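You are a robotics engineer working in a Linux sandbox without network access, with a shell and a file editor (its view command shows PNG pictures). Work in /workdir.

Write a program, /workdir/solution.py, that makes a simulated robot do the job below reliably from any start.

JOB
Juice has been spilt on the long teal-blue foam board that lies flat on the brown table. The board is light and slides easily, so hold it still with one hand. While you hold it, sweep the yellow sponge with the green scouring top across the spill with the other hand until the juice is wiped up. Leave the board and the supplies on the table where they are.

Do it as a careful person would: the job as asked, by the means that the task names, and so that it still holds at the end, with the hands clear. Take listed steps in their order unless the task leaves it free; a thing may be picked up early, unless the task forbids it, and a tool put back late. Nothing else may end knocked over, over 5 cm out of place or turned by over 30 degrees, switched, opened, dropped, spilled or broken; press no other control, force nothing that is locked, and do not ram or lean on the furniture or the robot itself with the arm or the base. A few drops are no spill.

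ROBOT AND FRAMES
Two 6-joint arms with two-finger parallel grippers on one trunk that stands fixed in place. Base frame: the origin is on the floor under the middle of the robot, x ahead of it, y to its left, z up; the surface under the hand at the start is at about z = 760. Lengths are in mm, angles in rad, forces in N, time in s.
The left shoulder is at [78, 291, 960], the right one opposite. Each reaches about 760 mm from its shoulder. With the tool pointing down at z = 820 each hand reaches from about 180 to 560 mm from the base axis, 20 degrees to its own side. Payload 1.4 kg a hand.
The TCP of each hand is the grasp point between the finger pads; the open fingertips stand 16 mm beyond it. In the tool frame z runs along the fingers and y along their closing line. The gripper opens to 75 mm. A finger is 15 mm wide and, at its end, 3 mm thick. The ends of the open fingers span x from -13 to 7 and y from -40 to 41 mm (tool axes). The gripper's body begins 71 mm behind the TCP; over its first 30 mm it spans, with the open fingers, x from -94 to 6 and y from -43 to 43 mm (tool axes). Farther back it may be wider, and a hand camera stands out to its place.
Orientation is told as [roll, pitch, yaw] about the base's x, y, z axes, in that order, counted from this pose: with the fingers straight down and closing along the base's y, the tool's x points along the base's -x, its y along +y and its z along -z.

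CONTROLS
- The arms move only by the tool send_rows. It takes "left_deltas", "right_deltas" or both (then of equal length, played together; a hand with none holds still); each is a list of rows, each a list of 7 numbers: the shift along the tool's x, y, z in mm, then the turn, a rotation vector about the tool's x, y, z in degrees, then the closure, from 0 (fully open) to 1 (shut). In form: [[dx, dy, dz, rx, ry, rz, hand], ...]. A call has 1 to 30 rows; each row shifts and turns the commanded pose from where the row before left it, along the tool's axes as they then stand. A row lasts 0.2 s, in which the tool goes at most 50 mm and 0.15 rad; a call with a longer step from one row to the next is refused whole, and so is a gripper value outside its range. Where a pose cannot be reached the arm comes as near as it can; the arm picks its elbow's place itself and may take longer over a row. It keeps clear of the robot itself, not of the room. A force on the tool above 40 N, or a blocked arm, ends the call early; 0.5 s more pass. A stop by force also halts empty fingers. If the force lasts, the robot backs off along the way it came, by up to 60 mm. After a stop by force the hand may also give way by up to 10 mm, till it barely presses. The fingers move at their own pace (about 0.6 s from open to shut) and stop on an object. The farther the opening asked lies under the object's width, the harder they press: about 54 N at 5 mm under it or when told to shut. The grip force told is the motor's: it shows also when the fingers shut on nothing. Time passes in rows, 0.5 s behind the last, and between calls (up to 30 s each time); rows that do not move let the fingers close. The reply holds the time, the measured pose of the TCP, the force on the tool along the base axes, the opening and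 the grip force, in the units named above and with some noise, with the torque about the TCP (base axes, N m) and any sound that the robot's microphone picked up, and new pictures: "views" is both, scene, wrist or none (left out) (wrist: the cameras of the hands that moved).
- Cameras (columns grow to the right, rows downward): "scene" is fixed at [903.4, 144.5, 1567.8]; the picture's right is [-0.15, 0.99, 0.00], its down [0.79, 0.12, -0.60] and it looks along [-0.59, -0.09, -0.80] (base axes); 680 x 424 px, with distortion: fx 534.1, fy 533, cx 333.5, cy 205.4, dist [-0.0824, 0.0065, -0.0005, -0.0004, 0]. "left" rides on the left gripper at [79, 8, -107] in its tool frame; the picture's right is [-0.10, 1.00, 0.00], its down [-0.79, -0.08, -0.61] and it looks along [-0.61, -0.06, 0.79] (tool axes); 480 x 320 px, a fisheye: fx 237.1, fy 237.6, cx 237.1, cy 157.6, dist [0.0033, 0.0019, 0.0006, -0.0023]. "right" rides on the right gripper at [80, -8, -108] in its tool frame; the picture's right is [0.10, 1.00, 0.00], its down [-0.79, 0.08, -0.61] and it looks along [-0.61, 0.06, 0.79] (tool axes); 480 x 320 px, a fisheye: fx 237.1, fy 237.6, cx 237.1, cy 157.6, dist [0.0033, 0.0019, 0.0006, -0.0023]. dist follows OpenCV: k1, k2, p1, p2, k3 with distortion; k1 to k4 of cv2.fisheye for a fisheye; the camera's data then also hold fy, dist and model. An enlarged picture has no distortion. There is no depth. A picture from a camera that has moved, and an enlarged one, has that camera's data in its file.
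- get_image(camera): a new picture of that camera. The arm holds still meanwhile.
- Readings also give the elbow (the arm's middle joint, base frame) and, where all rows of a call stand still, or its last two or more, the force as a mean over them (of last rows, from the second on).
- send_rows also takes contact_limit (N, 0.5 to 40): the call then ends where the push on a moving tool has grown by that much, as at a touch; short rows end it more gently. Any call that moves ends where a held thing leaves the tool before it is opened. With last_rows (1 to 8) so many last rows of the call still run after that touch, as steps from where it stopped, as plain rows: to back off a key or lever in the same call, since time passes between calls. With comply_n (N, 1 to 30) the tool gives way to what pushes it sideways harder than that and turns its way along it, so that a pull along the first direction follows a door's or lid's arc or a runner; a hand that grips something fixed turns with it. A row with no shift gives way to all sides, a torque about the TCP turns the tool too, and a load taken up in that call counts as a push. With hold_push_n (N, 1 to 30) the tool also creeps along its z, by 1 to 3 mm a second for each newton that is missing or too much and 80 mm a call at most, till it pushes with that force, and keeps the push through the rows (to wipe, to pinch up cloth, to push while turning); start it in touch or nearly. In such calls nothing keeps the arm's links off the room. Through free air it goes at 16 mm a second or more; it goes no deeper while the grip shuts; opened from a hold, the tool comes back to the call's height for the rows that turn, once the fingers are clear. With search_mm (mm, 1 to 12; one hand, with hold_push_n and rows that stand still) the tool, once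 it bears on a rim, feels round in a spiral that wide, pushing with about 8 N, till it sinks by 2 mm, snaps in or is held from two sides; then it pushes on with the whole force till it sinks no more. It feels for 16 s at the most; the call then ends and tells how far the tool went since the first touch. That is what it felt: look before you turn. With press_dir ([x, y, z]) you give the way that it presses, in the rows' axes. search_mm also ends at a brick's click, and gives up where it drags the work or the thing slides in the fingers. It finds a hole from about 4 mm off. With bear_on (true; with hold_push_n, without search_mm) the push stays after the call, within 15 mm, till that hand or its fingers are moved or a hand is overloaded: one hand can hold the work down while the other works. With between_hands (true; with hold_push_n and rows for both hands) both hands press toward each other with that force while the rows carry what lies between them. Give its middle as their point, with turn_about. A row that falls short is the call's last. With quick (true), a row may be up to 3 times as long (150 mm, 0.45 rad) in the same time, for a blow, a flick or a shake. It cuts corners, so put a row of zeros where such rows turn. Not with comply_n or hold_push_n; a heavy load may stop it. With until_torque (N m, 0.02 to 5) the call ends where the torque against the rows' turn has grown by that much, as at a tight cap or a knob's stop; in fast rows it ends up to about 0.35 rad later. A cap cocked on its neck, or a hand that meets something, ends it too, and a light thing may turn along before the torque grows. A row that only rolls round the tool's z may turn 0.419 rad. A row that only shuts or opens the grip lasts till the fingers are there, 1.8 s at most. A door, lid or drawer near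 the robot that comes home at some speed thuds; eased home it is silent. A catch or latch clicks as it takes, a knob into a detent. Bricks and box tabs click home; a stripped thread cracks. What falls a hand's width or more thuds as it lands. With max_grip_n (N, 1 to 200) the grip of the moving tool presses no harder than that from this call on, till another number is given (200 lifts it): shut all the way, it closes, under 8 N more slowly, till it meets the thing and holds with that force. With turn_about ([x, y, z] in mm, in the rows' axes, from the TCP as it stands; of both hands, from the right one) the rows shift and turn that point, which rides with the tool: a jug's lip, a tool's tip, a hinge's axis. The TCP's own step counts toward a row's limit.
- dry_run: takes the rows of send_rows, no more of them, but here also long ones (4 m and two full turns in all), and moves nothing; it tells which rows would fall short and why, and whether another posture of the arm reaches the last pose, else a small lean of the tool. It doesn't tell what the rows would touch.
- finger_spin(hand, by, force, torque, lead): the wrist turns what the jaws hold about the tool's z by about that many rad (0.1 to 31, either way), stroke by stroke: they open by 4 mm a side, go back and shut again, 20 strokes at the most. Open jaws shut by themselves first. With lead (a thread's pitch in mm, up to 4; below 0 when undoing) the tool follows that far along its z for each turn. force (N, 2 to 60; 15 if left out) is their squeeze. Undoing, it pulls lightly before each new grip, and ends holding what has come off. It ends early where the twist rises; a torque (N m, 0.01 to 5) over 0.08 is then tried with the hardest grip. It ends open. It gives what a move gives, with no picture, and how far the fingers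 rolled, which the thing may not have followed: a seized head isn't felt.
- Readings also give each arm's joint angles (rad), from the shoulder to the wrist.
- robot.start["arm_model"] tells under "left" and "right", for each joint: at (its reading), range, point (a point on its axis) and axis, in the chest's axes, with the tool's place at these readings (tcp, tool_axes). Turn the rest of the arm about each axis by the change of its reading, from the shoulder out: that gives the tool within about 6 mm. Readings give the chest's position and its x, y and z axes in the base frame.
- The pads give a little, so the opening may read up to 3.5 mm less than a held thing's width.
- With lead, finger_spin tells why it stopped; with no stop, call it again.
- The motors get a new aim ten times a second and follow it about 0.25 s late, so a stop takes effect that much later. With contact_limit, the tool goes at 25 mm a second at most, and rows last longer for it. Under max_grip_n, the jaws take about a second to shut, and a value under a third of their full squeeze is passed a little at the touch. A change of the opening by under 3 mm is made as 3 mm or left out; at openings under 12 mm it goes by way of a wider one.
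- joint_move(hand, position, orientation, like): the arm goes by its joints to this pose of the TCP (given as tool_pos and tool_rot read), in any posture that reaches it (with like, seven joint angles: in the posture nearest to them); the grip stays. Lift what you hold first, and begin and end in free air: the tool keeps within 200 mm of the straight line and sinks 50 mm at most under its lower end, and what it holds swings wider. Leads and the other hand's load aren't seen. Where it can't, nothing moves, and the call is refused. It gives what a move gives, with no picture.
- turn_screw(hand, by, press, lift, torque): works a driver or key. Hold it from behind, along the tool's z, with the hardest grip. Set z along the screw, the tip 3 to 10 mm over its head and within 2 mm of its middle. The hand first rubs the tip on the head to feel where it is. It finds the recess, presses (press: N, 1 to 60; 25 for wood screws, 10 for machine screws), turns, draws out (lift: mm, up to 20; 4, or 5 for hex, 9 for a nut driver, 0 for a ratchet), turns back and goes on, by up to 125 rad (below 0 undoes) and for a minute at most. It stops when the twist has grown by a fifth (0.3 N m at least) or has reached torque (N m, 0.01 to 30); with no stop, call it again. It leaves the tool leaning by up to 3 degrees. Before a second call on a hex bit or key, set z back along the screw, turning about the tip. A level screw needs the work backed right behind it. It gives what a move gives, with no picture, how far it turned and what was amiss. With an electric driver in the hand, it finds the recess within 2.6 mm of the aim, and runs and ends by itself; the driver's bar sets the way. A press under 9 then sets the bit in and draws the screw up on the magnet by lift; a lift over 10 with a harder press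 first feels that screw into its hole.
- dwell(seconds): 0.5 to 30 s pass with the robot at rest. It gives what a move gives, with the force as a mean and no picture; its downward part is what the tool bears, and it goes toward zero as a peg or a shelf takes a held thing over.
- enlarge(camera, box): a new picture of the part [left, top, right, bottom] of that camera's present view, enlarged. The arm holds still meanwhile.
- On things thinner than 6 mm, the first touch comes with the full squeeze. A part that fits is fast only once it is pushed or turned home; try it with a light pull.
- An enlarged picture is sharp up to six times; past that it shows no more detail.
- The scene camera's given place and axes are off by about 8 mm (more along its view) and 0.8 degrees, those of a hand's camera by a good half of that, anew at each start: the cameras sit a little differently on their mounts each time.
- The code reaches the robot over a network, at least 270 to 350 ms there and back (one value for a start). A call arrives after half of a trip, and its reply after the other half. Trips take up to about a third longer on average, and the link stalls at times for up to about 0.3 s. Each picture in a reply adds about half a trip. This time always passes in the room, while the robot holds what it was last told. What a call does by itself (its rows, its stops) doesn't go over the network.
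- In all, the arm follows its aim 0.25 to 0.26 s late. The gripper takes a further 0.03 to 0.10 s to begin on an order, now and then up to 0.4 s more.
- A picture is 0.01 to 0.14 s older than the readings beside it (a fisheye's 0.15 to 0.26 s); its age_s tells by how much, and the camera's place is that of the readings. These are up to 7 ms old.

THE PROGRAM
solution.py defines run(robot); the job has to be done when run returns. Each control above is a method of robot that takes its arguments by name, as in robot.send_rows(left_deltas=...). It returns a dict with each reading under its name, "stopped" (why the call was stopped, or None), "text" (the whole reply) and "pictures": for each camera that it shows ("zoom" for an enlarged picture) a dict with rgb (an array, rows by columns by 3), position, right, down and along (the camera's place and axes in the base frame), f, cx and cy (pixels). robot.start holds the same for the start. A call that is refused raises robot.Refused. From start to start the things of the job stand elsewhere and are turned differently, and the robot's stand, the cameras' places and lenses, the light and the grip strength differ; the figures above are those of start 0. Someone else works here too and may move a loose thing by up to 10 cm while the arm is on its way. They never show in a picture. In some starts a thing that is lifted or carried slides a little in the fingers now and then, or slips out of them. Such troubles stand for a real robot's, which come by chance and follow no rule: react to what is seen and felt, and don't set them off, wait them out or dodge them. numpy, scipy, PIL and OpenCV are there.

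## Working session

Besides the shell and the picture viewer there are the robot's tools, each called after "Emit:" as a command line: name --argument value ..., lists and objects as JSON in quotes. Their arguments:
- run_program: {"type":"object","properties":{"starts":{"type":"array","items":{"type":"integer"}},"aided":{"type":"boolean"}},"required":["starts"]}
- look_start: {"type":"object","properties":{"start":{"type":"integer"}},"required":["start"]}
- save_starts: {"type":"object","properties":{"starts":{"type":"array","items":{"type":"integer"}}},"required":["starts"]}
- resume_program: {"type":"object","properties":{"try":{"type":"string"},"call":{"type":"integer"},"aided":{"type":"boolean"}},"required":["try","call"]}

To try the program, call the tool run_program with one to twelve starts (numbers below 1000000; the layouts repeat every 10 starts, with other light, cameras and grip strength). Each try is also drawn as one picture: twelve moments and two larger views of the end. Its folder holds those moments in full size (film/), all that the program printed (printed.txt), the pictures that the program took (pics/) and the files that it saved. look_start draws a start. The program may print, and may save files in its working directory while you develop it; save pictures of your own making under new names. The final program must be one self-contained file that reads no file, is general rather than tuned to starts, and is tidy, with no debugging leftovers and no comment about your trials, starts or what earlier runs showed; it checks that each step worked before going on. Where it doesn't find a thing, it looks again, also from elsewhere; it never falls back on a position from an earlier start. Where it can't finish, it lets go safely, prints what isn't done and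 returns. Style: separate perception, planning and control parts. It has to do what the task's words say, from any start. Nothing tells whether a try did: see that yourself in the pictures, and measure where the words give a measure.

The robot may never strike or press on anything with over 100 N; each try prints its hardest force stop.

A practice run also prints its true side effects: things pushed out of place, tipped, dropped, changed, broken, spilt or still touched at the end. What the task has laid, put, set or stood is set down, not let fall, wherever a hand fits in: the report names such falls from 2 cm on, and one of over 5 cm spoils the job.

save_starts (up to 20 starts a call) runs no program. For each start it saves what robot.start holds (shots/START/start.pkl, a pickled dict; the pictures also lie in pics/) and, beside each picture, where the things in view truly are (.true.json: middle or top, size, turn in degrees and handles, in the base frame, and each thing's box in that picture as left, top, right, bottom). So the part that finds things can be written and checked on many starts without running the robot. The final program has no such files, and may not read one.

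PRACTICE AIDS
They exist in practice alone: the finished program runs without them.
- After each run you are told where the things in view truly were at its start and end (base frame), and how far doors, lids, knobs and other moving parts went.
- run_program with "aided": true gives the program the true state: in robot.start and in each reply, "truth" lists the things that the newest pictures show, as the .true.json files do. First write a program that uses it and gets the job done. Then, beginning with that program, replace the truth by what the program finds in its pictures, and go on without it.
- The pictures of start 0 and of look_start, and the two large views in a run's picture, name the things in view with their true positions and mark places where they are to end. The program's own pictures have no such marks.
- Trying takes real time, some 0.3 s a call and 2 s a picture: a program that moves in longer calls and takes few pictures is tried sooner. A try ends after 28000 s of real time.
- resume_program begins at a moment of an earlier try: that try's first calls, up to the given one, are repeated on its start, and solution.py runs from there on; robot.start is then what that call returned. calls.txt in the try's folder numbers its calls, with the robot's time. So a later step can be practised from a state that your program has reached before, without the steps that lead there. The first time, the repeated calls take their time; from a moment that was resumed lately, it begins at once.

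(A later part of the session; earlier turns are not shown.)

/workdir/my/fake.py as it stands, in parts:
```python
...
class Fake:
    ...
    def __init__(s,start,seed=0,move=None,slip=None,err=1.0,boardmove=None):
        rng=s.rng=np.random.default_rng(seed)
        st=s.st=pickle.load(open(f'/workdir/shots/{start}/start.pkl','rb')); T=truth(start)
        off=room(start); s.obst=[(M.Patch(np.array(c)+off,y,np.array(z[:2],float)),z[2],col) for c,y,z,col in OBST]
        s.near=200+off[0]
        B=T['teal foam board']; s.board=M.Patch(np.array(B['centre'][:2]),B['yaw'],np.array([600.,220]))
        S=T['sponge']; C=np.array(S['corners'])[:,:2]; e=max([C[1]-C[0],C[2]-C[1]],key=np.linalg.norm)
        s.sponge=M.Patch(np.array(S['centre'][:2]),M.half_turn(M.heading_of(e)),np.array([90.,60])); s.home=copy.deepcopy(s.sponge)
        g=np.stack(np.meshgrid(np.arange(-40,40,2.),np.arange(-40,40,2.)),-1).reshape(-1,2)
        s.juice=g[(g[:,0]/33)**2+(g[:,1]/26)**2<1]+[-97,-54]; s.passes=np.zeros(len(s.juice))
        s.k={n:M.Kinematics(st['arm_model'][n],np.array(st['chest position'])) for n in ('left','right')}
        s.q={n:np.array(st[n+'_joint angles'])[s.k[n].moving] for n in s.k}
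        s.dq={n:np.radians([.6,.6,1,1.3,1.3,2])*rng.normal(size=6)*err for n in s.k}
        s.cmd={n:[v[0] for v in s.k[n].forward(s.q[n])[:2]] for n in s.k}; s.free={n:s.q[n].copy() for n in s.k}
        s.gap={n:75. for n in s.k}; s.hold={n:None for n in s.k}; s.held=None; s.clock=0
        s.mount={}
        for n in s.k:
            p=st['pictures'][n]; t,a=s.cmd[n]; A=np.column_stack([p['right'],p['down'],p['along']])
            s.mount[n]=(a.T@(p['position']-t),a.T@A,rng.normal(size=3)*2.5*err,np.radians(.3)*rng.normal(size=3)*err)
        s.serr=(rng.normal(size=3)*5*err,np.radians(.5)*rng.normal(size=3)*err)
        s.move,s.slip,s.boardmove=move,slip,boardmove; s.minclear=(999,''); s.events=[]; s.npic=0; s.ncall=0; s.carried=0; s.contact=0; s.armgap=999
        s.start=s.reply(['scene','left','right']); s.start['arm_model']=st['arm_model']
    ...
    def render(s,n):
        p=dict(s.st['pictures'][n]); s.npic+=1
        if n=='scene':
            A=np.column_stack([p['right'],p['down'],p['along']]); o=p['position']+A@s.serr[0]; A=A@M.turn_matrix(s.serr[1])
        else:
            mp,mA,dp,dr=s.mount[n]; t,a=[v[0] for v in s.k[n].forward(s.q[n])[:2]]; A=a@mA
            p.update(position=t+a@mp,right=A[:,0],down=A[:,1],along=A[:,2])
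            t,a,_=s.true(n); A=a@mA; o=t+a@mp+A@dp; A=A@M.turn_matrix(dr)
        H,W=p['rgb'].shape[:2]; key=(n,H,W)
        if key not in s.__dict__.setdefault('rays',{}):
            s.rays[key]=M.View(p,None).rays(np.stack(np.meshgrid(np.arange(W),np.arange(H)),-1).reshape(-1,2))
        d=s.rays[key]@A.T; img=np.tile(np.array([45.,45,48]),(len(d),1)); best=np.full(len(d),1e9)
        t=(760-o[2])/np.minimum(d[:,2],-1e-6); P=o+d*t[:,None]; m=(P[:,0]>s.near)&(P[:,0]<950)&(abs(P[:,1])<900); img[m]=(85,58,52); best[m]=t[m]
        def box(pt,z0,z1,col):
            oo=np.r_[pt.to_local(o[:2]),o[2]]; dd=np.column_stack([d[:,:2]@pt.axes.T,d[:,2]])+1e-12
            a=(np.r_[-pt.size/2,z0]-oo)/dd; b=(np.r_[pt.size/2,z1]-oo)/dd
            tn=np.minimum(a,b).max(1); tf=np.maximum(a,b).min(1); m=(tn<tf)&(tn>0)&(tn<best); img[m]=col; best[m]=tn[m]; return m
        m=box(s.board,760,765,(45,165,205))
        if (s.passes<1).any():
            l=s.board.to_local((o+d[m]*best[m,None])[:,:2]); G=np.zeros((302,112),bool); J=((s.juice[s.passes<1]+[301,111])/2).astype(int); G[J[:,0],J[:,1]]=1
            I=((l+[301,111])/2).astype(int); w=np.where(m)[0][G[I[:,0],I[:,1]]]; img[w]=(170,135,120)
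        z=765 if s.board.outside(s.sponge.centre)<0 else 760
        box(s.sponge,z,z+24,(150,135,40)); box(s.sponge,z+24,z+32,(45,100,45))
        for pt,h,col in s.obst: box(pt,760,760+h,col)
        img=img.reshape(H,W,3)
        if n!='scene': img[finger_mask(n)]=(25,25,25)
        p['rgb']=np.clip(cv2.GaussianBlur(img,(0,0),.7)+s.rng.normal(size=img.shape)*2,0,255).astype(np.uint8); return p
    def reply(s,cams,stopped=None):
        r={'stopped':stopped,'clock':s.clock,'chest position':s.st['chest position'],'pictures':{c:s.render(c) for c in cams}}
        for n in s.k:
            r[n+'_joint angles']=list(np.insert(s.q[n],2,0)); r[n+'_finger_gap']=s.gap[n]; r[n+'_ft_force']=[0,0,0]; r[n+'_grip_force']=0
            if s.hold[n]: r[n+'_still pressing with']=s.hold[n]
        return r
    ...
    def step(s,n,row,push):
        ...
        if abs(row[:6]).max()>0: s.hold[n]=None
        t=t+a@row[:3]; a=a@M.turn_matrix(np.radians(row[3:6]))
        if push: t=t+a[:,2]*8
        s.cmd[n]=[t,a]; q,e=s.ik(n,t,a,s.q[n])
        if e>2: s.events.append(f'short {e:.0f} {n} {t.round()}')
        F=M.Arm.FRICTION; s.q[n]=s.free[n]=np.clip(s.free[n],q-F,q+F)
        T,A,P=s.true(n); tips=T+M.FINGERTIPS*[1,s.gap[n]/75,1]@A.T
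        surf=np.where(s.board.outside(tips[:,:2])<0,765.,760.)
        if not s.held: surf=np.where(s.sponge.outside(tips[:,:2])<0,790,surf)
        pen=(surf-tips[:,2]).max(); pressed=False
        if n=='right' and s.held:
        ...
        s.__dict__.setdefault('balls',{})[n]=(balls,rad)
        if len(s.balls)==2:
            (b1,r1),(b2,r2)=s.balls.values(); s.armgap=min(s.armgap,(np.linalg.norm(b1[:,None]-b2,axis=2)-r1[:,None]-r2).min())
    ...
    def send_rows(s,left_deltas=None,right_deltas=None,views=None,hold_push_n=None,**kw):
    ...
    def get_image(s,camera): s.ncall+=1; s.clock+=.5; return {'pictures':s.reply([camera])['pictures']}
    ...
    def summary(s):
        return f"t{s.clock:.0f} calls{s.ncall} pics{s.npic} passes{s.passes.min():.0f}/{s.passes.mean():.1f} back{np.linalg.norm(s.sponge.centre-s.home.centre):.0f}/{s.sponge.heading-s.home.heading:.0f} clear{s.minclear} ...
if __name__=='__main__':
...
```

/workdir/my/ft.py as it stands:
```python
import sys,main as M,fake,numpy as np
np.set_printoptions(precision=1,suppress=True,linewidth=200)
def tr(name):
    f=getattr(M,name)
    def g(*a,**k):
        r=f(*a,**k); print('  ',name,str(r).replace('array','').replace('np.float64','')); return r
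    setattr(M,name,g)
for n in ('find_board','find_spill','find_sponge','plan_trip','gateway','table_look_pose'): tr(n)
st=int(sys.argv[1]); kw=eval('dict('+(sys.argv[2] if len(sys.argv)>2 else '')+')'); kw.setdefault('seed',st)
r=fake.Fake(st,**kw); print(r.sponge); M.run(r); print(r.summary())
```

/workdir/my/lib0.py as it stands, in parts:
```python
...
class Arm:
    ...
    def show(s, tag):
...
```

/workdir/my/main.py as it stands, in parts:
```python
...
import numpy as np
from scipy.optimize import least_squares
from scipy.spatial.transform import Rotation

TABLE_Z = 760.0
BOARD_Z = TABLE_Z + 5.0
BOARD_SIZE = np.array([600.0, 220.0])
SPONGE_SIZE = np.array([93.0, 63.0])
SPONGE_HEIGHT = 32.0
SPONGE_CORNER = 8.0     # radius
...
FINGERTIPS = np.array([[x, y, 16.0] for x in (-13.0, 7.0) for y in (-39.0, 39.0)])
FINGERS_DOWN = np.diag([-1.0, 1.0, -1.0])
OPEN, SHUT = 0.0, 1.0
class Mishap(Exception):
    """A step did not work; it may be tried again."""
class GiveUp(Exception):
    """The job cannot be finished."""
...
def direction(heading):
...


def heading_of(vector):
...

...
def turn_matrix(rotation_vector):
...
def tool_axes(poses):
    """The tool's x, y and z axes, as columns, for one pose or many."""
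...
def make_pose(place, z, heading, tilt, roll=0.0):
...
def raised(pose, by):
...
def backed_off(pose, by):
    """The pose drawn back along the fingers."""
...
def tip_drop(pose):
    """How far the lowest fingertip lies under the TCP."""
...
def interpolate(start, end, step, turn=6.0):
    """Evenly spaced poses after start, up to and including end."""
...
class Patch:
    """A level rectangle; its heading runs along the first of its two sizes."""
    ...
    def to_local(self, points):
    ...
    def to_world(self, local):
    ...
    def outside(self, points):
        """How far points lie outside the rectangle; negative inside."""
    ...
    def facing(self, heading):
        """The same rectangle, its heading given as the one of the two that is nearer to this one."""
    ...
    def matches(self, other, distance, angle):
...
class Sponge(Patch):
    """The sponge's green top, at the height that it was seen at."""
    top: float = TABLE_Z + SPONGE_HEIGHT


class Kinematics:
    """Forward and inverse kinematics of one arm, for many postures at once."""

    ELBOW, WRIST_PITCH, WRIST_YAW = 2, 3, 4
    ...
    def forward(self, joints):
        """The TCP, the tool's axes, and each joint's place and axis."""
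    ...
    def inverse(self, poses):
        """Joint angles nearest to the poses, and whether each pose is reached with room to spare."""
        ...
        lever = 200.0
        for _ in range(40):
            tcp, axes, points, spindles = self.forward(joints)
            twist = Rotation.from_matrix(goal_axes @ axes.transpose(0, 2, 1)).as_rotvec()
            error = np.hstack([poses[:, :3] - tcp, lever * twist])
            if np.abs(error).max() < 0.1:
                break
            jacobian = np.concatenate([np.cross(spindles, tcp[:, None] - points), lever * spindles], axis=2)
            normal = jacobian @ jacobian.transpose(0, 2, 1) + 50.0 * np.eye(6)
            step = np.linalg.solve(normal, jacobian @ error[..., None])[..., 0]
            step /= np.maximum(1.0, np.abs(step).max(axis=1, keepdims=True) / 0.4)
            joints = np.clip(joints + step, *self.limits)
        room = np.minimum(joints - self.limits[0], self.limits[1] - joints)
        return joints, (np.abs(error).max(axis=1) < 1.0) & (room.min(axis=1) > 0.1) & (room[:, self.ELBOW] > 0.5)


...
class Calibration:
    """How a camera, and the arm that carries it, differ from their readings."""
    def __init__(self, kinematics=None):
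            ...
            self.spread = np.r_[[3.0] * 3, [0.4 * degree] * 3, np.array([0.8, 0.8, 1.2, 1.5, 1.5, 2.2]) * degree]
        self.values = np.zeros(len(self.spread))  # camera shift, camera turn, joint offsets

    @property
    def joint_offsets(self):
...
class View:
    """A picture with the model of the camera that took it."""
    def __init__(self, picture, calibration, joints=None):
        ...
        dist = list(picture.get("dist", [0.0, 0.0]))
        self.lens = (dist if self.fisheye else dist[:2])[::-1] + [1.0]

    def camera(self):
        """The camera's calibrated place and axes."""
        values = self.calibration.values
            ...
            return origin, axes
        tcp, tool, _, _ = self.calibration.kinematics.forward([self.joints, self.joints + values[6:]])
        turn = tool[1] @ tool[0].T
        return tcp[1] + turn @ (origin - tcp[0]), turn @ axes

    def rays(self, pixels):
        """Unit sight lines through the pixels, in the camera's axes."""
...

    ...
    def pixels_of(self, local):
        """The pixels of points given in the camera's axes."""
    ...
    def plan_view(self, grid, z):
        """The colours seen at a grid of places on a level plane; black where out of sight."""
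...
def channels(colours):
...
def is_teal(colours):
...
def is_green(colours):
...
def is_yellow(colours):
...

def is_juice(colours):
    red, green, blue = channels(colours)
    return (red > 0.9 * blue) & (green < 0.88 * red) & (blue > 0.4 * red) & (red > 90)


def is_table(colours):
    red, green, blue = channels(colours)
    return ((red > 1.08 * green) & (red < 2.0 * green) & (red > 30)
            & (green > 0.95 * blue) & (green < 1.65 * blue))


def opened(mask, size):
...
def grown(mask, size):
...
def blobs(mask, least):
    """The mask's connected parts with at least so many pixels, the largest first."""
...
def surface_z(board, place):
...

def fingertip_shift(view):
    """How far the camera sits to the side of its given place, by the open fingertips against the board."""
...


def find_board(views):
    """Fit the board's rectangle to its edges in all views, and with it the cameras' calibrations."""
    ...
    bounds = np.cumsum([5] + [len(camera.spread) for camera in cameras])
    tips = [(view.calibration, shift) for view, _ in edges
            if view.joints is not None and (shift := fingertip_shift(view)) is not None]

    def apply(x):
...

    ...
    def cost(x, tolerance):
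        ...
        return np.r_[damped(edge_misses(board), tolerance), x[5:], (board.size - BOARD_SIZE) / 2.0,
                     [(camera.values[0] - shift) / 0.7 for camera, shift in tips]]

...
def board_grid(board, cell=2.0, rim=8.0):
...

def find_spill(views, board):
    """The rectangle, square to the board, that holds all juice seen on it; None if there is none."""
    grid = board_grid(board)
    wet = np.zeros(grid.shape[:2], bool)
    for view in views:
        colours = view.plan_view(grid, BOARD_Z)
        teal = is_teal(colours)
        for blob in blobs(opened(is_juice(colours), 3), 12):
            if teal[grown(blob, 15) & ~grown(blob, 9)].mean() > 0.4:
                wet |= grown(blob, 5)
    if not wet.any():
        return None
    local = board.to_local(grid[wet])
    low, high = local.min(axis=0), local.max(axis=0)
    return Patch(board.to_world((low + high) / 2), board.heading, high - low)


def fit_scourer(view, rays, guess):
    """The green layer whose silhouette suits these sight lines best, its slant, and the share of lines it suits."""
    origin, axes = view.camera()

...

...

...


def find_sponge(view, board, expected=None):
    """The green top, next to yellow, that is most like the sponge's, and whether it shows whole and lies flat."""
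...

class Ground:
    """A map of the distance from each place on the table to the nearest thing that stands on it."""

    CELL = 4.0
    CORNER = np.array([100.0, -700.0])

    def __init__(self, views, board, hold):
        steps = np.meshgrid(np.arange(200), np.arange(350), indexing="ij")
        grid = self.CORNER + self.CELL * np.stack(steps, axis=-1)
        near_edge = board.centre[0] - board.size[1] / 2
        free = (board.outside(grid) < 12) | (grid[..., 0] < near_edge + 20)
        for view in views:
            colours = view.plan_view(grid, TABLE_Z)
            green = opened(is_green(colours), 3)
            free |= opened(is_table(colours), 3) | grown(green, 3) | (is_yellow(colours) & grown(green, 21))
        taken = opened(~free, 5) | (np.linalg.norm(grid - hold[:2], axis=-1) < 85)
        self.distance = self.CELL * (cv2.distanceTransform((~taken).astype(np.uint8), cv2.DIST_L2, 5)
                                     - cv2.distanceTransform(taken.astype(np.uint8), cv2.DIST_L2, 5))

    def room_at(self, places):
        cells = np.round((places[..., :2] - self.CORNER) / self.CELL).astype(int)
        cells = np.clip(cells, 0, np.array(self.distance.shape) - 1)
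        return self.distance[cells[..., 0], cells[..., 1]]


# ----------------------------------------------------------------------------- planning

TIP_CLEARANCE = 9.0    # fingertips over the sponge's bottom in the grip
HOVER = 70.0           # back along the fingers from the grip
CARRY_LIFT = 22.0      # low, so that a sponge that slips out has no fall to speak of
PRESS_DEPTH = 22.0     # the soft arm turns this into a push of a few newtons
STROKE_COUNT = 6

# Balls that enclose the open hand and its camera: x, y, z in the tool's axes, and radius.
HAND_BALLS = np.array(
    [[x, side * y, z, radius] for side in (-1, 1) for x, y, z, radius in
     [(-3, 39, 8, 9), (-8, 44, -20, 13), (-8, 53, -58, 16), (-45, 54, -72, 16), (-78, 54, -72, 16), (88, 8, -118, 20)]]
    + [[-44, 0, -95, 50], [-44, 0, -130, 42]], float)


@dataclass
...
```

```bash
cd /workdir/my; cp main.py main_v2pre.py; python3 - <<'E'
s=open('main.py').read()
head=s[:s.index('class Ground:')]
def rep(a,b):
    global head
    assert head.count(a)==1,a
    head=head.replace(a,b)
rep('''from scipy.optimize import least_squares
''','''from scipy.optimize import least_squares
from scipy.sparse import coo_matrix
from scipy.sparse.csgraph import dijkstra
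from scipy.spatial import cKDTree
''')
rep('SPONGE_HEIGHT = 32.0','SPONGE_HEIGHT = 34.0')
rep('''    top: float = TABLE_Z + SPONGE_HEIGHT
''','''    top: float = TABLE_Z + SPONGE_HEIGHT

    @property
    def bottom(self):
        return self.top - SPONGE_HEIGHT
''')
rep('''        for _ in range(40):
            tcp, axes, points, spindles = self.forward(joints)
            twist = Rotation.from_matrix(goal_axes @ axes.transpose(0, 2, 1)).as_rotvec()
            error = np.hstack([poses[:, :3] - tcp, lever * twist])
            if np.abs(error).max() < 0.1:
                break
            jacobian = np.concatenate([np.cross(spindles, tcp[:, None] - points), lever * spindles], axis=2)
            normal = jacobian @ jacobian.transpose(0, 2, 1) + 50.0 * np.eye(6)
            step = np.linalg.solve(normal, jacobian @ error[..., None])[..., 0]
            step /= np.maximum(1.0, np.abs(step).max(axis=1, keepdims=True) / 0.4)
            joints = np.clip(joints + step, *self.limits)
        room = np.minimum(joints - self.limits[0], self.limits[1] - joints)
        return joints, (np.abs(error).max(axis=1) < 1.0) & (room.min(axis=1) > 0.1) & (room[:, self.ELBOW] > 0.5)
''','''        unsolved = np.ones(len(poses), bool)
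        for _ in range(25):
            tcp, axes, points, spindles = self.forward(joints[unsolved])
            twist = Rotation.from_matrix(goal_axes[unsolved] @ axes.transpose(0, 2, 1)).as_rotvec()
            error = np.hstack([poses[unsolved, :3] - tcp, lever * twist])
            jacobian = np.concatenate([np.cross(spindles, tcp[:, None] - points), lever * spindles], axis=2)
            normal = jacobian @ jacobian.transpose(0, 2, 1) + 50.0 * np.eye(6)
            step = np.linalg.solve(normal, jacobian @ error[..., None])[..., 0]
            step /= np.maximum(1.0, np.abs(step).max(axis=1, keepdims=True) / 0.4)
            joints[unsolved] = np.clip(joints[unsolved] + step, *self.limits)
            unsolved[unsolved.copy()] = np.abs(error).max(axis=1) > 0.3
            if not unsolved.any():
                break
        room = np.minimum(joints - self.limits[0], self.limits[1] - joints)
        return joints, ~unsolved & (room.min(axis=1) > 0.1) & (room[:, self.ELBOW] > 0.5)
''')
rep('''        self.values = np.zeros(len(self.spread))  # camera shift, camera turn, joint offsets
''','''        self.values = np.zeros(len(self.spread))  # camera shift, camera turn, joint offsets
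        self.fingertips = None                    # a view that showed them, and their mean column in it
''')
rep('''    def rays(self, pixels):''','''    def open_fingertips(self):
        """The pixels at which the ends of the two open fingers should show."""
        values = self.calibration.values
        tips = (self.tcp + OPEN_TIPS @ self.tool.T - self.origin) @ self.axes
        return self.pixels_of((tips - values[:3]) @ turn_matrix(values[3:6]))

    def rays(self, pixels):''')
rep('''        self.lens = (dist if self.fisheye else dist[:2])[::-1] + [1.0]
''','''        self.lens = (dist if self.fisheye else dist[:2])[::-1] + [1.0]
        if joints is not None:
            self.tcp, self.tool = (part[0] for part in calibration.kinematics.forward(joints)[:2])
''')
rep('''        tcp, tool, _, _ = self.calibration.kinematics.forward([self.joints, self.joints + values[6:]])
        turn = tool[1] @ tool[0].T
        return tcp[1] + turn @ (origin - tcp[0]), turn @ axes
''','''        tcp, tool, _, _ = self.calibration.kinematics.forward(self.joints + values[6:])
        turn = tool[0] @ self.tool.T
        return tcp[0] + turn @ (origin - self.tcp), turn @ axes
''')
rep('''FINGERS_DOWN =''','''OPEN_TIPS = np.array([[5.0, -38.0, 14.5], [5.0, 38.0, 14.5]])  # the corners that a hand's camera sees
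FINGERS_DOWN =''')
rep('''def is_juice(colours):
    red, green, blue = channels(colours)
    return (red > 0.9 * blue) & (green < 0.88 * red) & (blue > 0.4 * red) & (red > 90)
''','''def is_juice(colours, board_colours):
    """Redder and less blue than the bare board round it; shade only darkens and glare only brightens."""
    red, green, blue = channels(colours)
    bare_red, bare_green, bare_blue = channels(board_colours)
    return ((red > bare_red + 0.16 * bare_blue) & (blue < 0.9 * bare_blue) & (green > 0.66 * bare_green)
            & (blue > 0.58 * green))
''')
rep('(red > 1.08 * green) & (red < 2.0','(red > 1.15 * green) & (red < 2.0')
a=head.index('def fingertip_shift'); b=head.index('def find_board')
head=head[:a]+'''def fingertip_column(view):
    """The column midway between the open fingertips; None unless both stand out against the board."""
    expected = view.open_fingertips()
    columns = []
    for left, top in (expected - 22).astype(int):
        window = view.colours[top:top + 45, left:left + 45]
        teal = is_teal(window)
        if teal[:6].mean() < 0.95:
            return None
        fingers = blobs(window[..., 2] < 0.55 * np.median(window[teal][:, 2]), 40)
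        if not fingers or not fingers[0][-1].any():
            return None
        down, across = np.nonzero(fingers[0])
        columns.append(left + across[down <= down.min() + 2].mean())
    return np.mean(columns) if np.ptp(columns - expected[:, 0]) < 10 else None


'''+head[b:]
rep('''    tips = [(view.calibration, shift) for view, _ in edges
            if view.joints is not None and (shift := fingertip_shift(view)) is not None]
''','''    for view, _ in edges:
        if view.joints is not None and (column := fingertip_column(view)) is not None:
            view.calibration.fingertips = view, column
    tips = [camera.fingertips for camera in cameras if camera.fingertips]
''')
rep('[(camera.values[0] - shift) / 0.7 for camera, shift in tips]]','[(view.open_fingertips()[:, 0].mean() - column) / 0.4 for view, column in tips]]')
a=head.index('def find_spill'); b=head.index('def fit_scourer')
head=head[:a]+'''def find_spill(views, board):
    """The rectangle, square to the board, that holds all juice seen on it; None if there is none."""
    grid = board_grid(board)
    wet = np.zeros(grid.shape[:2], bool)
    for view in views:
        colours = view.plan_view(grid, BOARD_Z)
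        teal = is_teal(colours)
        weights = np.dstack([teal] * 3).astype(np.float32)
        bare = cv2.blur(colours * weights, (61, 61)) / (cv2.blur(weights, (61, 61)) + 1e-6)
        for blob in blobs(opened(is_juice(colours, bare), 2), 6):
            if teal[grown(blob, 13) & ~grown(blob, 5)].mean() > (0.4 if blob.sum() > 100 else 0.8):
                wet |= grown(blob, 3)
    if not wet.any():
        return None
    local = board.to_local(grid[wet])
    low, high = local.min(axis=0), local.max(axis=0)
    return Patch(board.to_world((low + high) / 2), board.heading, high - low)


'''+head[b:]
tail='''class Ground:
    """A map of the distance from each place on the table to the nearest thing that stands on it."""

    CELL = 4.0
    CORNER = np.array([60.0, -700.0])
    TRUNK = Patch(np.zeros(2), 0.0, np.array([330.0, 320.0]))

    def __init__(self, view, earlier_views, board, hold):
        steps = np.meshgrid(np.arange(210), np.arange(350), indexing="ij")
        grid = self.CORNER + self.CELL * np.stack(steps, axis=-1)
        near_edge = board.centre[0] - board.size[1] / 2
        free = (board.outside(grid) < 12) | (grid[..., 0] < near_edge + 20) | self.bare_table(view, grid)
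        for earlier in earlier_views:
            free |= ~grown(~self.bare_table(earlier, grid), 7)
        taken = opened(~free, 5) | (self.TRUNK.outside(grid) < 0) | (np.linalg.norm(grid - hold[:2], axis=-1) < 75)
        self.distance = self.CELL * (cv2.distanceTransform((~taken).astype(np.uint8), cv2.DIST_L2, 5)
                                     - cv2.distanceTransform(taken.astype(np.uint8), cv2.DIST_L2, 5))

    @staticmethod
    def bare_table(view, grid):
        """Where the view shows the table, or just the sponge on it."""
        colours = view.plan_view(grid, TABLE_Z)
        green = opened(is_green(colours), 3)
        bare = opened(is_table(colours), 3) | grown(green, 3) | (is_yellow(colours) & grown(green, 21))
        return ~opened(~bare, 3)

    def room_at(self, places):
        cells = np.round((places[..., :2] - self.CORNER) / self.CELL).astype(int)
        cells = np.clip(cells, 0, np.array(self.distance.shape) - 1)
        return self.distance[cells[..., 0], cells[..., 1]]


# ----------------------------------------------------------------------------- planning

GRIP_DEPTH = 22.0      # of the fingertips under the sponge's top
HOVER = 38.0           # of the fingertips over the sponge's top, before and after the grip
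CARRY_LIFT = 20.0      # low, so that a sponge that slips out has no fall to speak of
PRESS_DEPTH = 22.0     # the soft arm turns this into a push of a few newtons
STROKE_COUNT = 6
OVERRUN = 50.0         # of a stroke past the spill; the dragging hand trails by about half of it

# Balls that enclose the open hand and its camera: x, y, z in the tool's axes, and radius.
HAND_BALLS = np.array(
    [[x, side * y, z, radius] for side in (-1, 1) for x, y, z, radius in
     [(-3, 39, 8, 9), (-8, 44, -20, 13), (-8, 53, -58, 16), (-45, 54, -72, 16), (-78, 54, -72, 16), (88, 8, -118, 20)]]
    + [[-44, 0, -95, 50], [-44, 0, -130, 42]], float)


@dataclass
class Grip:
    """How the hand stands to the sponge: from which end it comes, its tilt and its roll."""
    flip: float
    tilt: float
    roll: float

    def pose(self, sponge, height=-GRIP_DEPTH):
        """The pose on the way into the grip at which the fingertips are this high over the sponge's top."""
        heading = (sponge.heading + self.flip + 180.0) % 360.0 - 180.0
        pose = make_pose(sponge.centre, sponge.top, heading, self.tilt, self.roll)
        pose = raised(pose, tip_drop(pose) - GRIP_DEPTH)
        return backed_off(pose, (height + GRIP_DEPTH) / -tool_axes(pose)[2, 2])


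@dataclass
class Plan:
    """One trip of the sponge: how it is taken, the hand's heading while it wipes, how it is left."""
    take: Grip
    wipe_heading: float
    leave: Grip


def clearances(kinematics, ground, poses):
    """For each pose, the room between the arm and the things on the table; -inf if out of reach."""
    joints, reached = kinematics.inverse(poses)
    tcp, axes, points, _ = kinematics.forward(joints)
    balls = tcp[:, None] + HAND_BALLS[:, :3] @ axes.transpose(0, 2, 1)
    wrist = points[:, [kinematics.WRIST_PITCH, kinematics.WRIST_YAW]]
    room = np.minimum((ground.room_at(balls) - HAND_BALLS[:, 3]).min(axis=1), ground.room_at(wrist).min(axis=1) - 45)
    behind_tips = HAND_BALLS[:, 2] < -30
    high_enough = (balls[..., 2] - HAND_BALLS[:, 3])[:, behind_tips].min(axis=1) > BOARD_Z + 18
    return np.where(reached & high_enough, room, -np.inf)


def route(kinematics, ground, start, goal):
    """Poses that lead round the things on the table: a search over places and the share of the turn made."""
    pitch, margin = 25.0, 6
    change = goal - start
    target = np.r_[np.round(change[:2] / pitch), max(3, np.linalg.norm(change[2:] * [0.4, 1, 1, 1]) // 12)]
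    across = [np.arange(min(0, steps) - margin, max(0, steps) + margin + 1) for steps in target[:2]]
    nodes = np.stack(np.meshgrid(*across, np.arange(target[2] + 1)), axis=-1).reshape(-1, 3)
    poses = start + np.outer(nodes[:, 2] / target[2], change - np.r_[pitch * target[:2], np.zeros(4)])
    poses[:, :2] += pitch * nodes[:, :2]
    room = np.minimum(clearances(kinematics, ground, poses), ground.room_at(poses) - SPONGE_SIZE[0] / 2 - 8)
    risk = 1.0 + (np.clip(45.0 - room, 0.0, 400.0) / 10.0) ** 2
    a, b = cKDTree(nodes).query_pairs(1.8, output_type="ndarray").T
    costs = np.linalg.norm((poses[a] - poses[b]) * [1, 1, 1, 2, 2, 2], axis=1) * (risk[a] + risk[b]) + 1.0
    first, last = (np.flatnonzero((nodes == node).all(axis=1))[0] for node in (0, target))
    _, onward = dijkstra(coo_matrix((costs, (a, b)), shape=(len(nodes),) * 2), False, last, True)
    way = [first]
    while way[-1] != last:
        way.append(onward[way[-1]])
    way = poses[way]
    return [*(way[:-2] + 2 * way[1:-1] + way[2:]) / 4, goal]


def best_grip(kinematics, ground, sponge, flip, tilt):
    """The roomiest grip of the sponge from this end with this tilt, and its merit."""
    grips = [Grip(flip, tilt, roll) for roll in (0, -5, 5, -9, 9)]
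    poses = np.array([[grip.pose(sponge), grip.pose(sponge, HOVER)] for grip in grips])
    heading = poses[0, 0, 3]
    if abs(heading) > 150:
        return grips[0], -np.inf
    room = clearances(kinematics, ground, poses.reshape(-1, 6)).reshape(-1, 2).min(axis=1)
    merit = np.minimum(room, 22.0) - 0.1 * poses[:, 0, 5] ** 2 - 0.02 * abs(heading)
    return grips[merit.argmax()], merit.max()


def stroke_places(spill, board, side):
    """Where the sponge's middle goes: from beside the spill to and fro along the board, lane by lane."""
    lanes = max(2, int(np.ceil(spill.size[1] / 35)))
    offsets = np.resize(((np.arange(lanes) + 0.5) / lanes - 0.5) * spill.size[1], max(STROKE_COUNT // 2, lanes))
    reach = side * (spill.size[0] / 2 + OVERRUN)
    local = np.array([[end, offset] for offset in offsets for end in (reach, -reach, reach)])
    inner = board.size / 2 - 35
    return board.to_world(np.clip(board.to_local(spill.centre) + local, -inner, inner))


def stroke_poses(places, z, heading, tilt):
    """The aims for the strokes; pressed down, the soft wrist pitches up and the fingers creep forward."""
    return [make_pose(place - 12 * direction(heading), z - PRESS_DEPTH, heading, tilt - 4) for place in places]


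def best_wipe_heading(kinematics, ground, places, tilt):
    """The heading, as near to the arm's own as it can be, that reaches all strokes; and its merit."""
    along_arm = heading_of(places.mean(axis=0) - kinematics.points[0, :2])
    swings = np.array([0.0, -12.0, 12.0, -25.0, 25.0, -40.0, 40.0])
    poses = [make_pose(place, BOARD_Z + 28, along_arm + swing, tilt) for swing in swings for place in places]
    room = clearances(kinematics, ground, np.array(poses)).reshape(len(swings), -1).min(axis=1)
    merit = np.minimum(room, 20.0) - 0.1 * np.abs(swings)
    return along_arm + swings[merit.argmax()], merit.max()


def plan_trip(kinematics, ground, sponge, home, strokes):
    """The sponge keeps its angle in the fingers, so one tilt has to suit taking, wiping and leaving."""
    best, best_merit = None, -np.inf
    for tilt in (0, 10, 18, 24, 30, 34, 38, 42):
        heading, wipe_merit = (0.0, 0.0) if strokes is None else best_wipe_heading(kinematics, ground, strokes, tilt)
        for flip in (0.0, 180.0):
            take, take_merit = best_grip(kinematics, ground, sponge, flip, tilt)
            leave, leave_merit = (take, take_merit) if home is None else best_grip(kinematics, ground, home, flip, tilt)
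            merit = min(take_merit, leave_merit) + wipe_merit - 0.15 * abs(tilt - 28)
            if merit > best_merit:
                best, best_merit = Plan(take, heading, leave), merit
    return best


def hold_pose(board, spill, side):
    """Both fingertips on the board's middle line, clear of the strokes, on the holding hand's side."""
    along = board.to_local(spill.centre)[0] + side * (spill.size[0] / 2 + OVERRUN + 195)
    place = board.to_world([np.clip(along, 80 - board.size[0] / 2, board.size[0] / 2 - 80), 0.0])
    pose = make_pose(place, 0.0, 0.0, 0.0)
    return raised(pose, BOARD_Z + tip_drop(pose))


def board_look_pose(kinematics, place, behind, tilt):
    """A steep, close view of this place on the board, with the hand so far behind it."""
    heading = heading_of(place - kinematics.points[0, :2])
    return make_pose(place - behind * direction(heading), BOARD_Z + 140, heading, tilt)


def table_look_pose(place, side):
    """A view from high over the open middle of the table, with this place clear of the fingers."""
    heading = np.clip(heading_of(place - [150.0, side * 100.0]), -60, 60)
    tilt = np.clip((place[0] - 380) / 4, 0, 25)
    spot = place - (40 + 5 * tilt) * direction(heading)
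    return make_pose([np.clip(spot[0], 290, 480), spot[1]], TABLE_Z + 255, heading, tilt)


# ------------------------------------------------------------------------------ control

class Arm:
    """Turns poses into rows, allowing for the arm's calibration and its joints' friction."""

    FRICTION = np.array([0.004, 0.013, 0.009, 0.005, 0.004, 0.004])  # rad that each joint trails by

    def __init__(self, name, start):
        self.name = name
        self.side = 1.0 if name == "left" else -1.0
        self.kinematics = Kinematics(start["arm_model"][name], np.array(start["chest position"]))
        self.calibration = Calibration(self.kinematics)
        self.closure = OPEN
        self.lead = np.zeros(6)
        self.read(start)
        self.anchor()

    def read(self, reply):
        self.joints = np.array(reply[f"{self.name}_joint angles"])[self.kinematics.moving]
        self.gap = reply[f"{self.name}_finger_gap"]
        self.pressing = bool(reply.get(f"{self.name}_still pressing with"))

    def measured(self):
        tcp, axes, _, _ = self.kinematics.forward(self.joints + self.calibration.joint_offsets)
        heading, roll, pitch = Rotation.from_matrix(axes[0] @ FINGERS_DOWN).as_euler("ZXY", degrees=True)
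        return np.r_[tcp[0], heading, -pitch, roll]

    def anchor(self):
        """Reckon the next move from where the arm has really come to rest."""
        self.pose, self.aim = self.measured(), self.joints
        tcp, axes, _, _ = self.kinematics.forward(self.joints + self.lead)
        self.command = tcp[0], axes[0]

    def rows_through(self, poses, step=36.0):
        """Rows that take the tool through the poses, at most step mm in each."""
        path = []
        for pose in poses:
            path.extend(interpolate(self.pose, pose, step))
            self.pose = pose
        commands = []
        for aim in self.kinematics.inverse(np.array(path))[0] - self.calibration.joint_offsets:
            self.lead = np.clip(self.lead + 2 * (aim - self.aim), -self.FRICTION, self.FRICTION)
            self.aim = aim
            commands.append(aim + self.lead)
        rows = []
        for tcp, axes in zip(*self.kinematics.forward(commands)[:2]):
            shift = self.command[1].T @ (tcp - self.command[0])
            turn = Rotation.from_matrix(self.command[1].T @ axes).as_rotvec(degrees=True)
            parts = int(np.ceil(max(1.0, np.linalg.norm(shift) / 48, np.linalg.norm(turn) / 8.4)))
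            for _ in range(parts):
                rows.append([*(shift / parts).tolist(), *(turn / parts).tolist(), self.closure])
                shift = turn_matrix(np.radians(turn / parts)).T @ shift
            self.command = tcp, axes
        return rows

    def rows_at_ease(self):
        """Rows that bring the command back to where the tool is, so that nothing pulls at it."""
        self.pose, self.aim, self.lead = self.measured(), self.joints, np.zeros(6)
        return self.rows_through([self.pose])

    def rows_up_to(self, z):
        """Rows that lift the tool straight up to this height, if it is lower."""
        return self.rows_through([raised(self.pose, z - self.pose[2])], 15) if self.pose[2] < z else []

    def rows_still(self, count, closure=None):
        if closure is not None:
            self.closure = closure
        return [[0.0] * 6 + [self.closure] for _ in range(count)]


class Body:
    """Both arms and the cameras, behind the robot's calls."""

    MAX_ROWS = 30

    def __init__(self, robot):
        self.robot = robot
        self.arms = {name: Arm(name, robot.start) for name in ("left", "right")}
        self.scene = Calibration()

    def views_in(self, reply):
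        return {name: View(picture, self.arms[name].calibration, self.arms[name].joints)
                if name in self.arms else View(picture, self.scene)
                for name, picture in reply["pictures"].items()}

    def picture(self, camera):
        return self.views_in(self.robot.get_image(camera=camera))[camera]

    def send(self, **call):
        """One call; returns its views and what kept it from running to its end, if anything."""
        try:
            reply = self.robot.send_rows(**call)
        except self.robot.Refused as refusal:
            return {}, f"a move was refused: {refusal}"
        for arm in self.arms.values():
            arm.read(reply)
        return self.views_in(reply), reply["stopped"] or ("out of reach" in reply["text"] and "a move fell short")

    def play(self, moves, views=None, **options):
        """Play each arm's rows together and return the views taken at the end."""
        length = max(map(len, moves.values())) + (2 if views else 0)
        moves = {arm: rows + arm.rows_still(length - len(rows)) for arm, rows in moves.items()}
        seen = {}
        for first in range(0, length, self.MAX_ROWS):
            call = {f"{arm.name}_deltas": rows[first:first + self.MAX_ROWS] for arm, rows in moves.items()}
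            if views and first + self.MAX_ROWS >= length:
                call["views"] = views
            seen, trouble = self.send(**call, **options)
            if trouble:
                for arm in moves:
                    arm.anchor()
                raise Mishap(trouble)
        if any(np.linalg.norm((arm.measured() - arm.pose)[:3]) > 70 for arm in moves):
            raise Mishap("a hand did not get where it was sent")
        return seen

    def attempt(self, moves):
        """Play rows that get a hand clear; a stop is told but ends nothing else."""
        try:
            self.play(moves)
        except Mishap as mishap:
            print(f"While getting clear: {mishap}")


class Job:
    """The steps of the job, each checked before the next."""

    HOLD_FORCE = 15.0
    GRIP_FORCE = 14.0
    ATTEMPTS = 10
    # The way into the grip: the fingertips' height over the sponge's top, and how well they must be centred there.
    STAGES = ((HOVER, 8.0), (6.0, 1.6), (-10.0, 3.5), (-GRIP_DEPTH, 6.0))

    def __init__(self, robot):
        self.body = Body(robot)
        self.wiper, self.holder = self.body.arms["right"], self.body.arms["left"]
        self.survey_views = list(self.body.views_in(robot.start).values())
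        self.board_views = []                       # the views that the board's place comes from
        self.table_views = list(self.survey_views)  # all views that tell where the table is bare
        self.board = self.hold = self.ground = self.plan = None
        self.spill = None         # the juice that is still to be wiped
        self.spot = None          # where the juice was last seen
        self.sponge = None        # where the sponge was last seen or held
        self.home = None          # where the sponge was first taken from
        self.sponge_out = False
        self.grip_height = 0.0    # of the TCP over the held sponge's bottom

    def do(self):
        for _ in range(self.ATTEMPTS):
            try:
                if self.spot is None:
                    self.survey()
                if self.spill is not None:
                    self.hold_board()
                    self.take_sponge()
                    self.wipe()
                if self.sponge_out:
                    self.take_sponge()
                    self.return_sponge()
                self.inspect()
                if self.spill is None:
                    return
            except Mishap as mishap:
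                print(f"Trying again: {mishap}")
                self.recover()
        raise GiveUp("the sponge is not back in its place" if self.sponge_out and self.spill is None
                     else "the juice is not seen to be wiped up")

    def rows_to(self, goal):
        """Rows that take the wiping hand round the things on the table to the goal."""
        arm = self.wiper
        return arm.rows_through(route(arm.kinematics, self.ground, arm.pose, goal))

    # Looking

    def survey(self):
        """Find the board and the spill, and bring each hand over its part of the board."""
        self.lift_hands(BOARD_Z + 100)
        views = self.survey_views
        board = find_board(views)
        for place in ([290.0, 0.0], [340.0, 120.0], [340.0, -120.0]):
            if board is not None:
                break
            moves = {arm: arm.rows_through([make_pose(np.add(place, [0, arm.side * 150]), TABLE_Z + 290, 0, 0)])
                     for arm in self.body.arms.values()}
            views = list(self.body.play(moves, views="both").values())
            board = find_board(views)
        if board is None:
            raise GiveUp("the board was not found, so nothing is wiped")
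        self.board = board
        sightings = [find_sponge(view, board) for view in views]
        self.sponge = max(sightings, key=lambda item: (item[1], item[0] is not None))[0] or self.sponge
        spill = find_spill([view for view in views if view.joints is not None], board)
        if spill is not None and self.wiper.side * board.to_local(spill.centre)[0] < 0:
            self.wiper, self.holder = self.holder, self.wiper
        guesses = [Patch(board.to_world([self.wiper.side * along * board.size[0], 0]), board.heading, np.zeros(2))
                   for along in (0.1, 0.35, -0.15)]
        for guess in guesses if spill is None else [spill] + guesses:
            over = raised(hold_pose(self.board, guess, self.holder.side), 90)
            look = board_look_pose(self.wiper.kinematics, guess.centre, 128, 0.0)
            moves = {self.holder: self.holder.rows_through([over]),
                     self.wiper: self.wiper.rows_still(2) + self.wiper.rows_through([look])}
            self.study_board(self.body.play(moves, views="both"))
            if self.spill is not None:
                return
        raise GiveUp("no juice was found on the board, so nothing is wiped")

    def study_board(self, views):
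        """Take the board's place and the spill from new views."""
        board = find_board(list(views.values()))
        if board is None:
            raise Mishap("the board cannot be made out")
        self.board, self.board_views = board, list(views.values())
        self.spill = find_spill([views[self.wiper.name]], board)
        self.spot = self.spill or self.spot
        self.map_table(views[self.wiper.name])
        self.wiper.anchor()

    def map_table(self, view):
        self.ground = Ground(view, self.table_views, self.board, self.holder.pose)
        self.table_views.append(view)

    def check_board(self):
        """Make sure that the spill, and so the board, is still where it was seen; if not, survey anew."""
        view = self.body.picture(self.wiper.name)
        spill = find_spill([view], self.board)
        if spill is None or not spill.matches(self.spill, 15, 90):
            self.spot = self.spill = None
            self.survey_views = [view, self.body.picture("scene")]
            raise Mishap("the board has been moved")
        self.spot = self.spill = spill

    def inspect(self):
        """Look at the wiped part of the board again."""
        pose = board_look_pose(self.wiper.kinematics, self.spot.centre, 60, 10.0)
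        self.study_board(self.body.play({self.wiper: self.rows_to(pose)}, views="both"))

    def look_for_sponge(self):
        """Find the sponge from above, where it was last seen or else across the table, and map what stands round it."""
        arm = self.wiper
        places = [np.array([x, arm.side * y]) for x, y in ((520.0, 120.0), (480.0, 260.0), (400.0, 0.0), (560.0, -30.0))]
        if self.sponge is not None:
            places.insert(0, self.sponge.centre)
        for _ in range(7):
            if not places:
                break
            pose = table_look_pose(places.pop(0), arm.side)
            view = self.body.play({arm: self.rows_to(pose)}, views="wrist")[arm.name]
            if self.home is None:
                self.board = find_board(self.board_views + [view]) or self.board
            arm.anchor()
            self.map_table(view)
            sponge, whole = find_sponge(view, self.board)
            if whole:
                self.sponge = sponge if self.sponge is None else sponge.facing(self.sponge.heading)
                return
            if sponge is not None:
                places.insert(0, sponge.centre)
        raise GiveUp("the sponge was not found lying flat")

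    # Holding the board

    def board_is_held(self):
        """Whether the holding hand presses on the board, well inside its edges and clear of the strokes."""
        tips = self.holder.measured()
        along = self.holder.side * (self.board.to_local(tips[:2]) - self.board.to_local(self.spot.centre))[0]
        return (self.holder.pressing and abs(tips[2] - self.hold[2]) < 18
                and self.board.outside(tips[:2]) < -45 and along > self.spot.size[0] / 2 + OVERRUN + 140)

    def hold_board(self):
        """Press the board to the table with the open fingertips, and keep the push."""
        arm = self.holder
        for _ in range(4):
            if self.hold is not None and self.board_is_held():
                return
            self.hold = hold_pose(self.board, self.spot, arm.side)
            arm.anchor()
            self.body.play({arm: arm.rows_up_to(self.hold[2] + 40) + arm.rows_through([raised(self.hold, 25)], 20)
                            + arm.rows_through([raised(self.hold, -4)], 6)})
            self.body.play({arm: arm.rows_still(8)}, hold_push_n=self.HOLD_FORCE, bear_on=True)
            if self.home is None:
                self.check_board()
        raise GiveUp("the board could not be held, so it is not wiped")

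    # The sponge

    def sponge_is_held(self):
        return self.wiper.closure == SHUT and 10 < self.wiper.gap < SPONGE_SIZE[1] + 3

    def check_grip(self):
        if not self.sponge_is_held():
            raise Mishap("the sponge is not in the fingers")

    def take_sponge(self):
        """Find the sponge, plan its trip, and grip it by its long sides."""
        if self.sponge_is_held():
            return
        arm = self.wiper
        self.look_for_sponge()
        strokes = None if self.spill is None else stroke_places(self.spill, self.board, arm.side)
        plan = plan_trip(arm.kinematics, self.ground, self.sponge, self.home, strokes)
        if plan is None:
            raise GiveUp("the sponge lies where it cannot be gripped for the job")
        self.body.play({arm: self.rows_to(plan.take.pose(self.sponge, HOVER))})
        for height, tolerance in self.STAGES:
            self.line_up(plan.take, height, tolerance)
        self.body.play({arm: arm.rows_at_ease() + arm.rows_still(3, SHUT)}, max_grip_n=self.GRIP_FORCE)
        self.check_grip()
        self.grip_height = arm.measured()[2] - self.sponge.bottom
        self.plan, self.home, self.sponge_out = plan, self.home or self.sponge, True

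    def line_up(self, grip, height, tolerance):
        """Bring the open fingers to this height and centre them on the sponge by the hand's camera."""
        arm = self.wiper
        for _ in range(6):
            view = self.body.play({arm: arm.rows_through([grip.pose(self.sponge, height)], 10)}, views="wrist")[arm.name]
            seen, whole = find_sponge(view, self.board, self.sponge)
            before, pose = self.sponge, arm.measured()
            self.sponge = before if seen is None else seen.facing(before.heading)
            if not whole or not self.sponge.matches(before, 30 if height >= HOVER else 10, 12):
                raise Mishap("the sponge is no longer where it was seen")
            if height < 0 and pose[2] - arm.pose[2] > 7:
                raise Mishap("a finger came down on top of the sponge")
            arm.anchor()
            aside = (np.r_[self.sponge.centre, self.sponge.top] - pose[:3]) @ tool_axes(pose)[:, 1]
            if abs(aside) < tolerance:
                return
        raise Mishap("the fingers could not be centred on the sponge")

    def carry(self, goal):
        """Take the sponge low over the table to just over the goal."""
        arm = self.wiper
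        above = np.r_[goal[:2], goal[2] + CARRY_LIFT, goal[3:]]
        rows = arm.rows_at_ease()
        self.body.play({arm: rows + arm.rows_up_to(max(arm.pose[2] + CARRY_LIFT - 5, above[2])) + self.rows_to(above)})
        self.check_grip()

    def wipe(self):
        """Carry the sponge to the board and sweep it to and fro across the spill."""
        arm = self.wiper
        places = stroke_places(self.spill, self.board, arm.side)
        stance = self.plan.wipe_heading, self.plan.take.tilt
        self.carry(make_pose(places[0], TABLE_Z + self.grip_height, *stance))
        self.hold_board()
        strokes = stroke_poses(places, BOARD_Z + self.grip_height, *stance)
        self.body.play({arm: arm.rows_through(strokes[:1], 10) + arm.rows_through(strokes[1:], 14)})
        self.check_grip()
        if not self.holder.pressing:
            raise Mishap("the hold on the board was lost")
        self.spill = None

    def return_sponge(self):
        """Set the sponge down where it lay, let go, and see that it is there."""
        arm = self.wiper
        down = self.plan.leave.pose(self.home)
        down[2] = self.home.bottom + self.grip_height
        self.carry(down)
        self.body.play({arm: arm.rows_through([raised(down, -6)], 7)})
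        self.check_grip()
        rows = arm.rows_at_ease() + arm.rows_still(5, OPEN) + self.rows_out()
        seen, whole = find_sponge(self.body.play({arm: rows}, views="wrist")[arm.name], self.board, self.home)
        self.sponge = self.home if seen is None else seen.facing(self.home.heading)
        if not (whole and self.sponge.matches(self.home, 25, 15)):
            raise Mishap("the sponge does not lie in its place")
        self.sponge_out = False

    # Getting clear

    def rows_out(self):
        """Rows that draw the wiping hand back along its fingers till it is well over the sponge's height."""
        arm = self.wiper
        rise = TABLE_Z + SPONGE_HEIGHT + HOVER + tip_drop(arm.pose) - arm.pose[2]
        return arm.rows_through([backed_off(arm.pose, max(rise, 0.0) / -tool_axes(arm.pose)[2, 2])], 12)

    def recover(self):
        """Unless it still holds the sponge, open the wiping hand and draw it out."""
        arm = self.wiper
        if self.sponge_is_held():
            return
        rows = arm.rows_at_ease()
        if arm.closure == SHUT and self.sponge_out:
            self.sponge = Sponge(arm.pose[:2], arm.pose[3] - self.plan.take.flip, SPONGE_SIZE)
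        self.body.attempt({arm: rows + self.rows_out() + arm.rows_still(4, OPEN)})

    def clear_hands(self):
        """Set down what is still held, and lift both hands off the work."""
        arm = self.wiper
        if self.sponge_is_held():
            rows = arm.rows_at_ease()
            down = np.r_[arm.pose[:2], surface_z(self.board, arm.pose[:2]) + self.grip_height - 6, arm.pose[3:]]
            self.body.attempt({arm: rows + arm.rows_through([down], 7)})
            self.body.attempt({arm: arm.rows_at_ease() + arm.rows_still(5, OPEN) + self.rows_out()})
        self.lift_hands(BOARD_Z + 140)

    def lift_hands(self, z):
        for arm in self.body.arms.values():
            arm.anchor()
        self.body.attempt({arm: arm.rows_up_to(z) for arm in self.body.arms.values()})


def run(robot):
    job = Job(robot)
    try:
        job.do()
        print("The juice is wiped up and the sponge is back in its place.")
    except GiveUp as reason:
        print(f"Not done: {reason}.")
    finally:
        job.clear_hands()
'''
open('main.py','w').write(head+tail)
f=open('fake.py').read()
f=f.replace("np.array([90.,60])","np.array([93.,63])").replace("box(s.sponge,z,z+24,(150,135,40)); box(s.sponge,z+24,z+32,(45,100,45))","box(s.sponge,z,z+28,(150,135,40)); box(s.sponge,z+28,z+34,(45,100,45))")
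f=f.replace("r={'stopped':stopped,","r={'text':'','stopped':stopped,").replace("surf=np.where(s.sponge.outside(tips[:,:2])<0,790,surf)","surf=np.where(s.sponge.outside(tips[:,:2])<0,792,surf)")
f=f.replace("        if len(s.balls)==2:","        s.trunk=min(s.__dict__.get('trunk',999),(M.Ground.TRUNK.outside(balls[:,:2])-rad).min())\n        if len(s.balls)==2:").replace("arms{s.armgap:.0f}","arms{s.armgap:.0f} trunk{s.trunk:.0f}")
open('fake.py','w').write(f)
t=open('ft.py').read().replace("'gateway',","")
open('ft.py','w').write(t)
E
cd /workdir; time python3 my/ft.py 0
```

```text
Patch(centre=array([607., -74.]), heading=np.float64(9.673355432403497), size=array([93., 63.]))
   find_board Patch(centre=([371.9,  82.5]), heading=(82.82040343748419), size=([599.7, 220.2]))
   find_sponge (Sponge(centre=([606.9, -77.6]), heading=(9.422111917182818), size=([93., 63.]), top=(794.739819224608)), np.True_)
   find_sponge (None, False)
   find_sponge (Sponge(centre=([607.5, -78.5]), heading=(9.267439503089491), size=([93., 63.]), top=(795.457414010939)), np.True_)
   find_spill Patch(centre=([411.9, -17.1]), heading=(82.82040343748419), size=([72., 56.]))
   find_board Patch(centre=([373.5,  82.7]), heading=(82.94234446280409), size=([599.8, 220.5]))
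   find_spill Patch(centre=([414.9, -16.1]), heading=(82.94234446280409), size=([70., 54.]))
   find_spill Patch(centre=([414.9, -16.1]), heading=(82.94234446280409), size=([70., 54.]))
   table_look_pose [ 442.1  -85.7 1015.     2.8   25.     0. ]
   find_board Patch(centre=([373.,  83.]), heading=(82.78317428714038), size=([599.8, 220.6]))
   find_sponge (Sponge(centre=([608. , -78.9]), heading=(9.563354427422183), size=([93., 63.]), top=(796.1866109686667)), np.True_)
   plan_trip Plan(take=Grip(flip=0.0, tilt=42, roll=9), wipe_heading=(35.656938091999855), leave=Grip(flip=0.0, tilt=42, roll=9))
   find_sponge (Sponge(centre=([606.8, -78.1]), heading=(9.39326132144329), size=([93., 63.]), top=(796.4510583720634)), np.True_)
   find_sponge (Sponge(centre=([606.4, -78.2]), heading=(9.47714866677083), size=([93., 63.]), top=(796.536896141753)), np.True_)
   find_sponge (Sponge(centre=([606.2, -78.2]), heading=(9.680919668263229), size=([93., 63.]), top=(796.4794794523193)), np.True_)
   find_sponge (Sponge(centre=([606.6, -77.9]), heading=(9.739059122223523), size=([93., 63.]), top=(796.2382389054377)), np.True_)
   find_sponge (Sponge(centre=([606.5, -78.2]), heading=(9.527606622541683), size=([93., 63.]), top=(796.6139548412746)), np.True_)
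   find_board Patch(centre=([369.7,  78.2]), heading=(83.07975269220566), size=([599.6, 220.7]))
   find_spill None
The juice is wiped up and the sponge is back in its place.
t66 calls20 pics15 passes4/6.0 back0/0 clear(5, 'obst0 ball10 right call17') arms88 trunk9 ['grip [-1. -1.] -0 z34', 'release -3']
real	0m11.846s
user	0m19.341s
sys	0m0.902s
```

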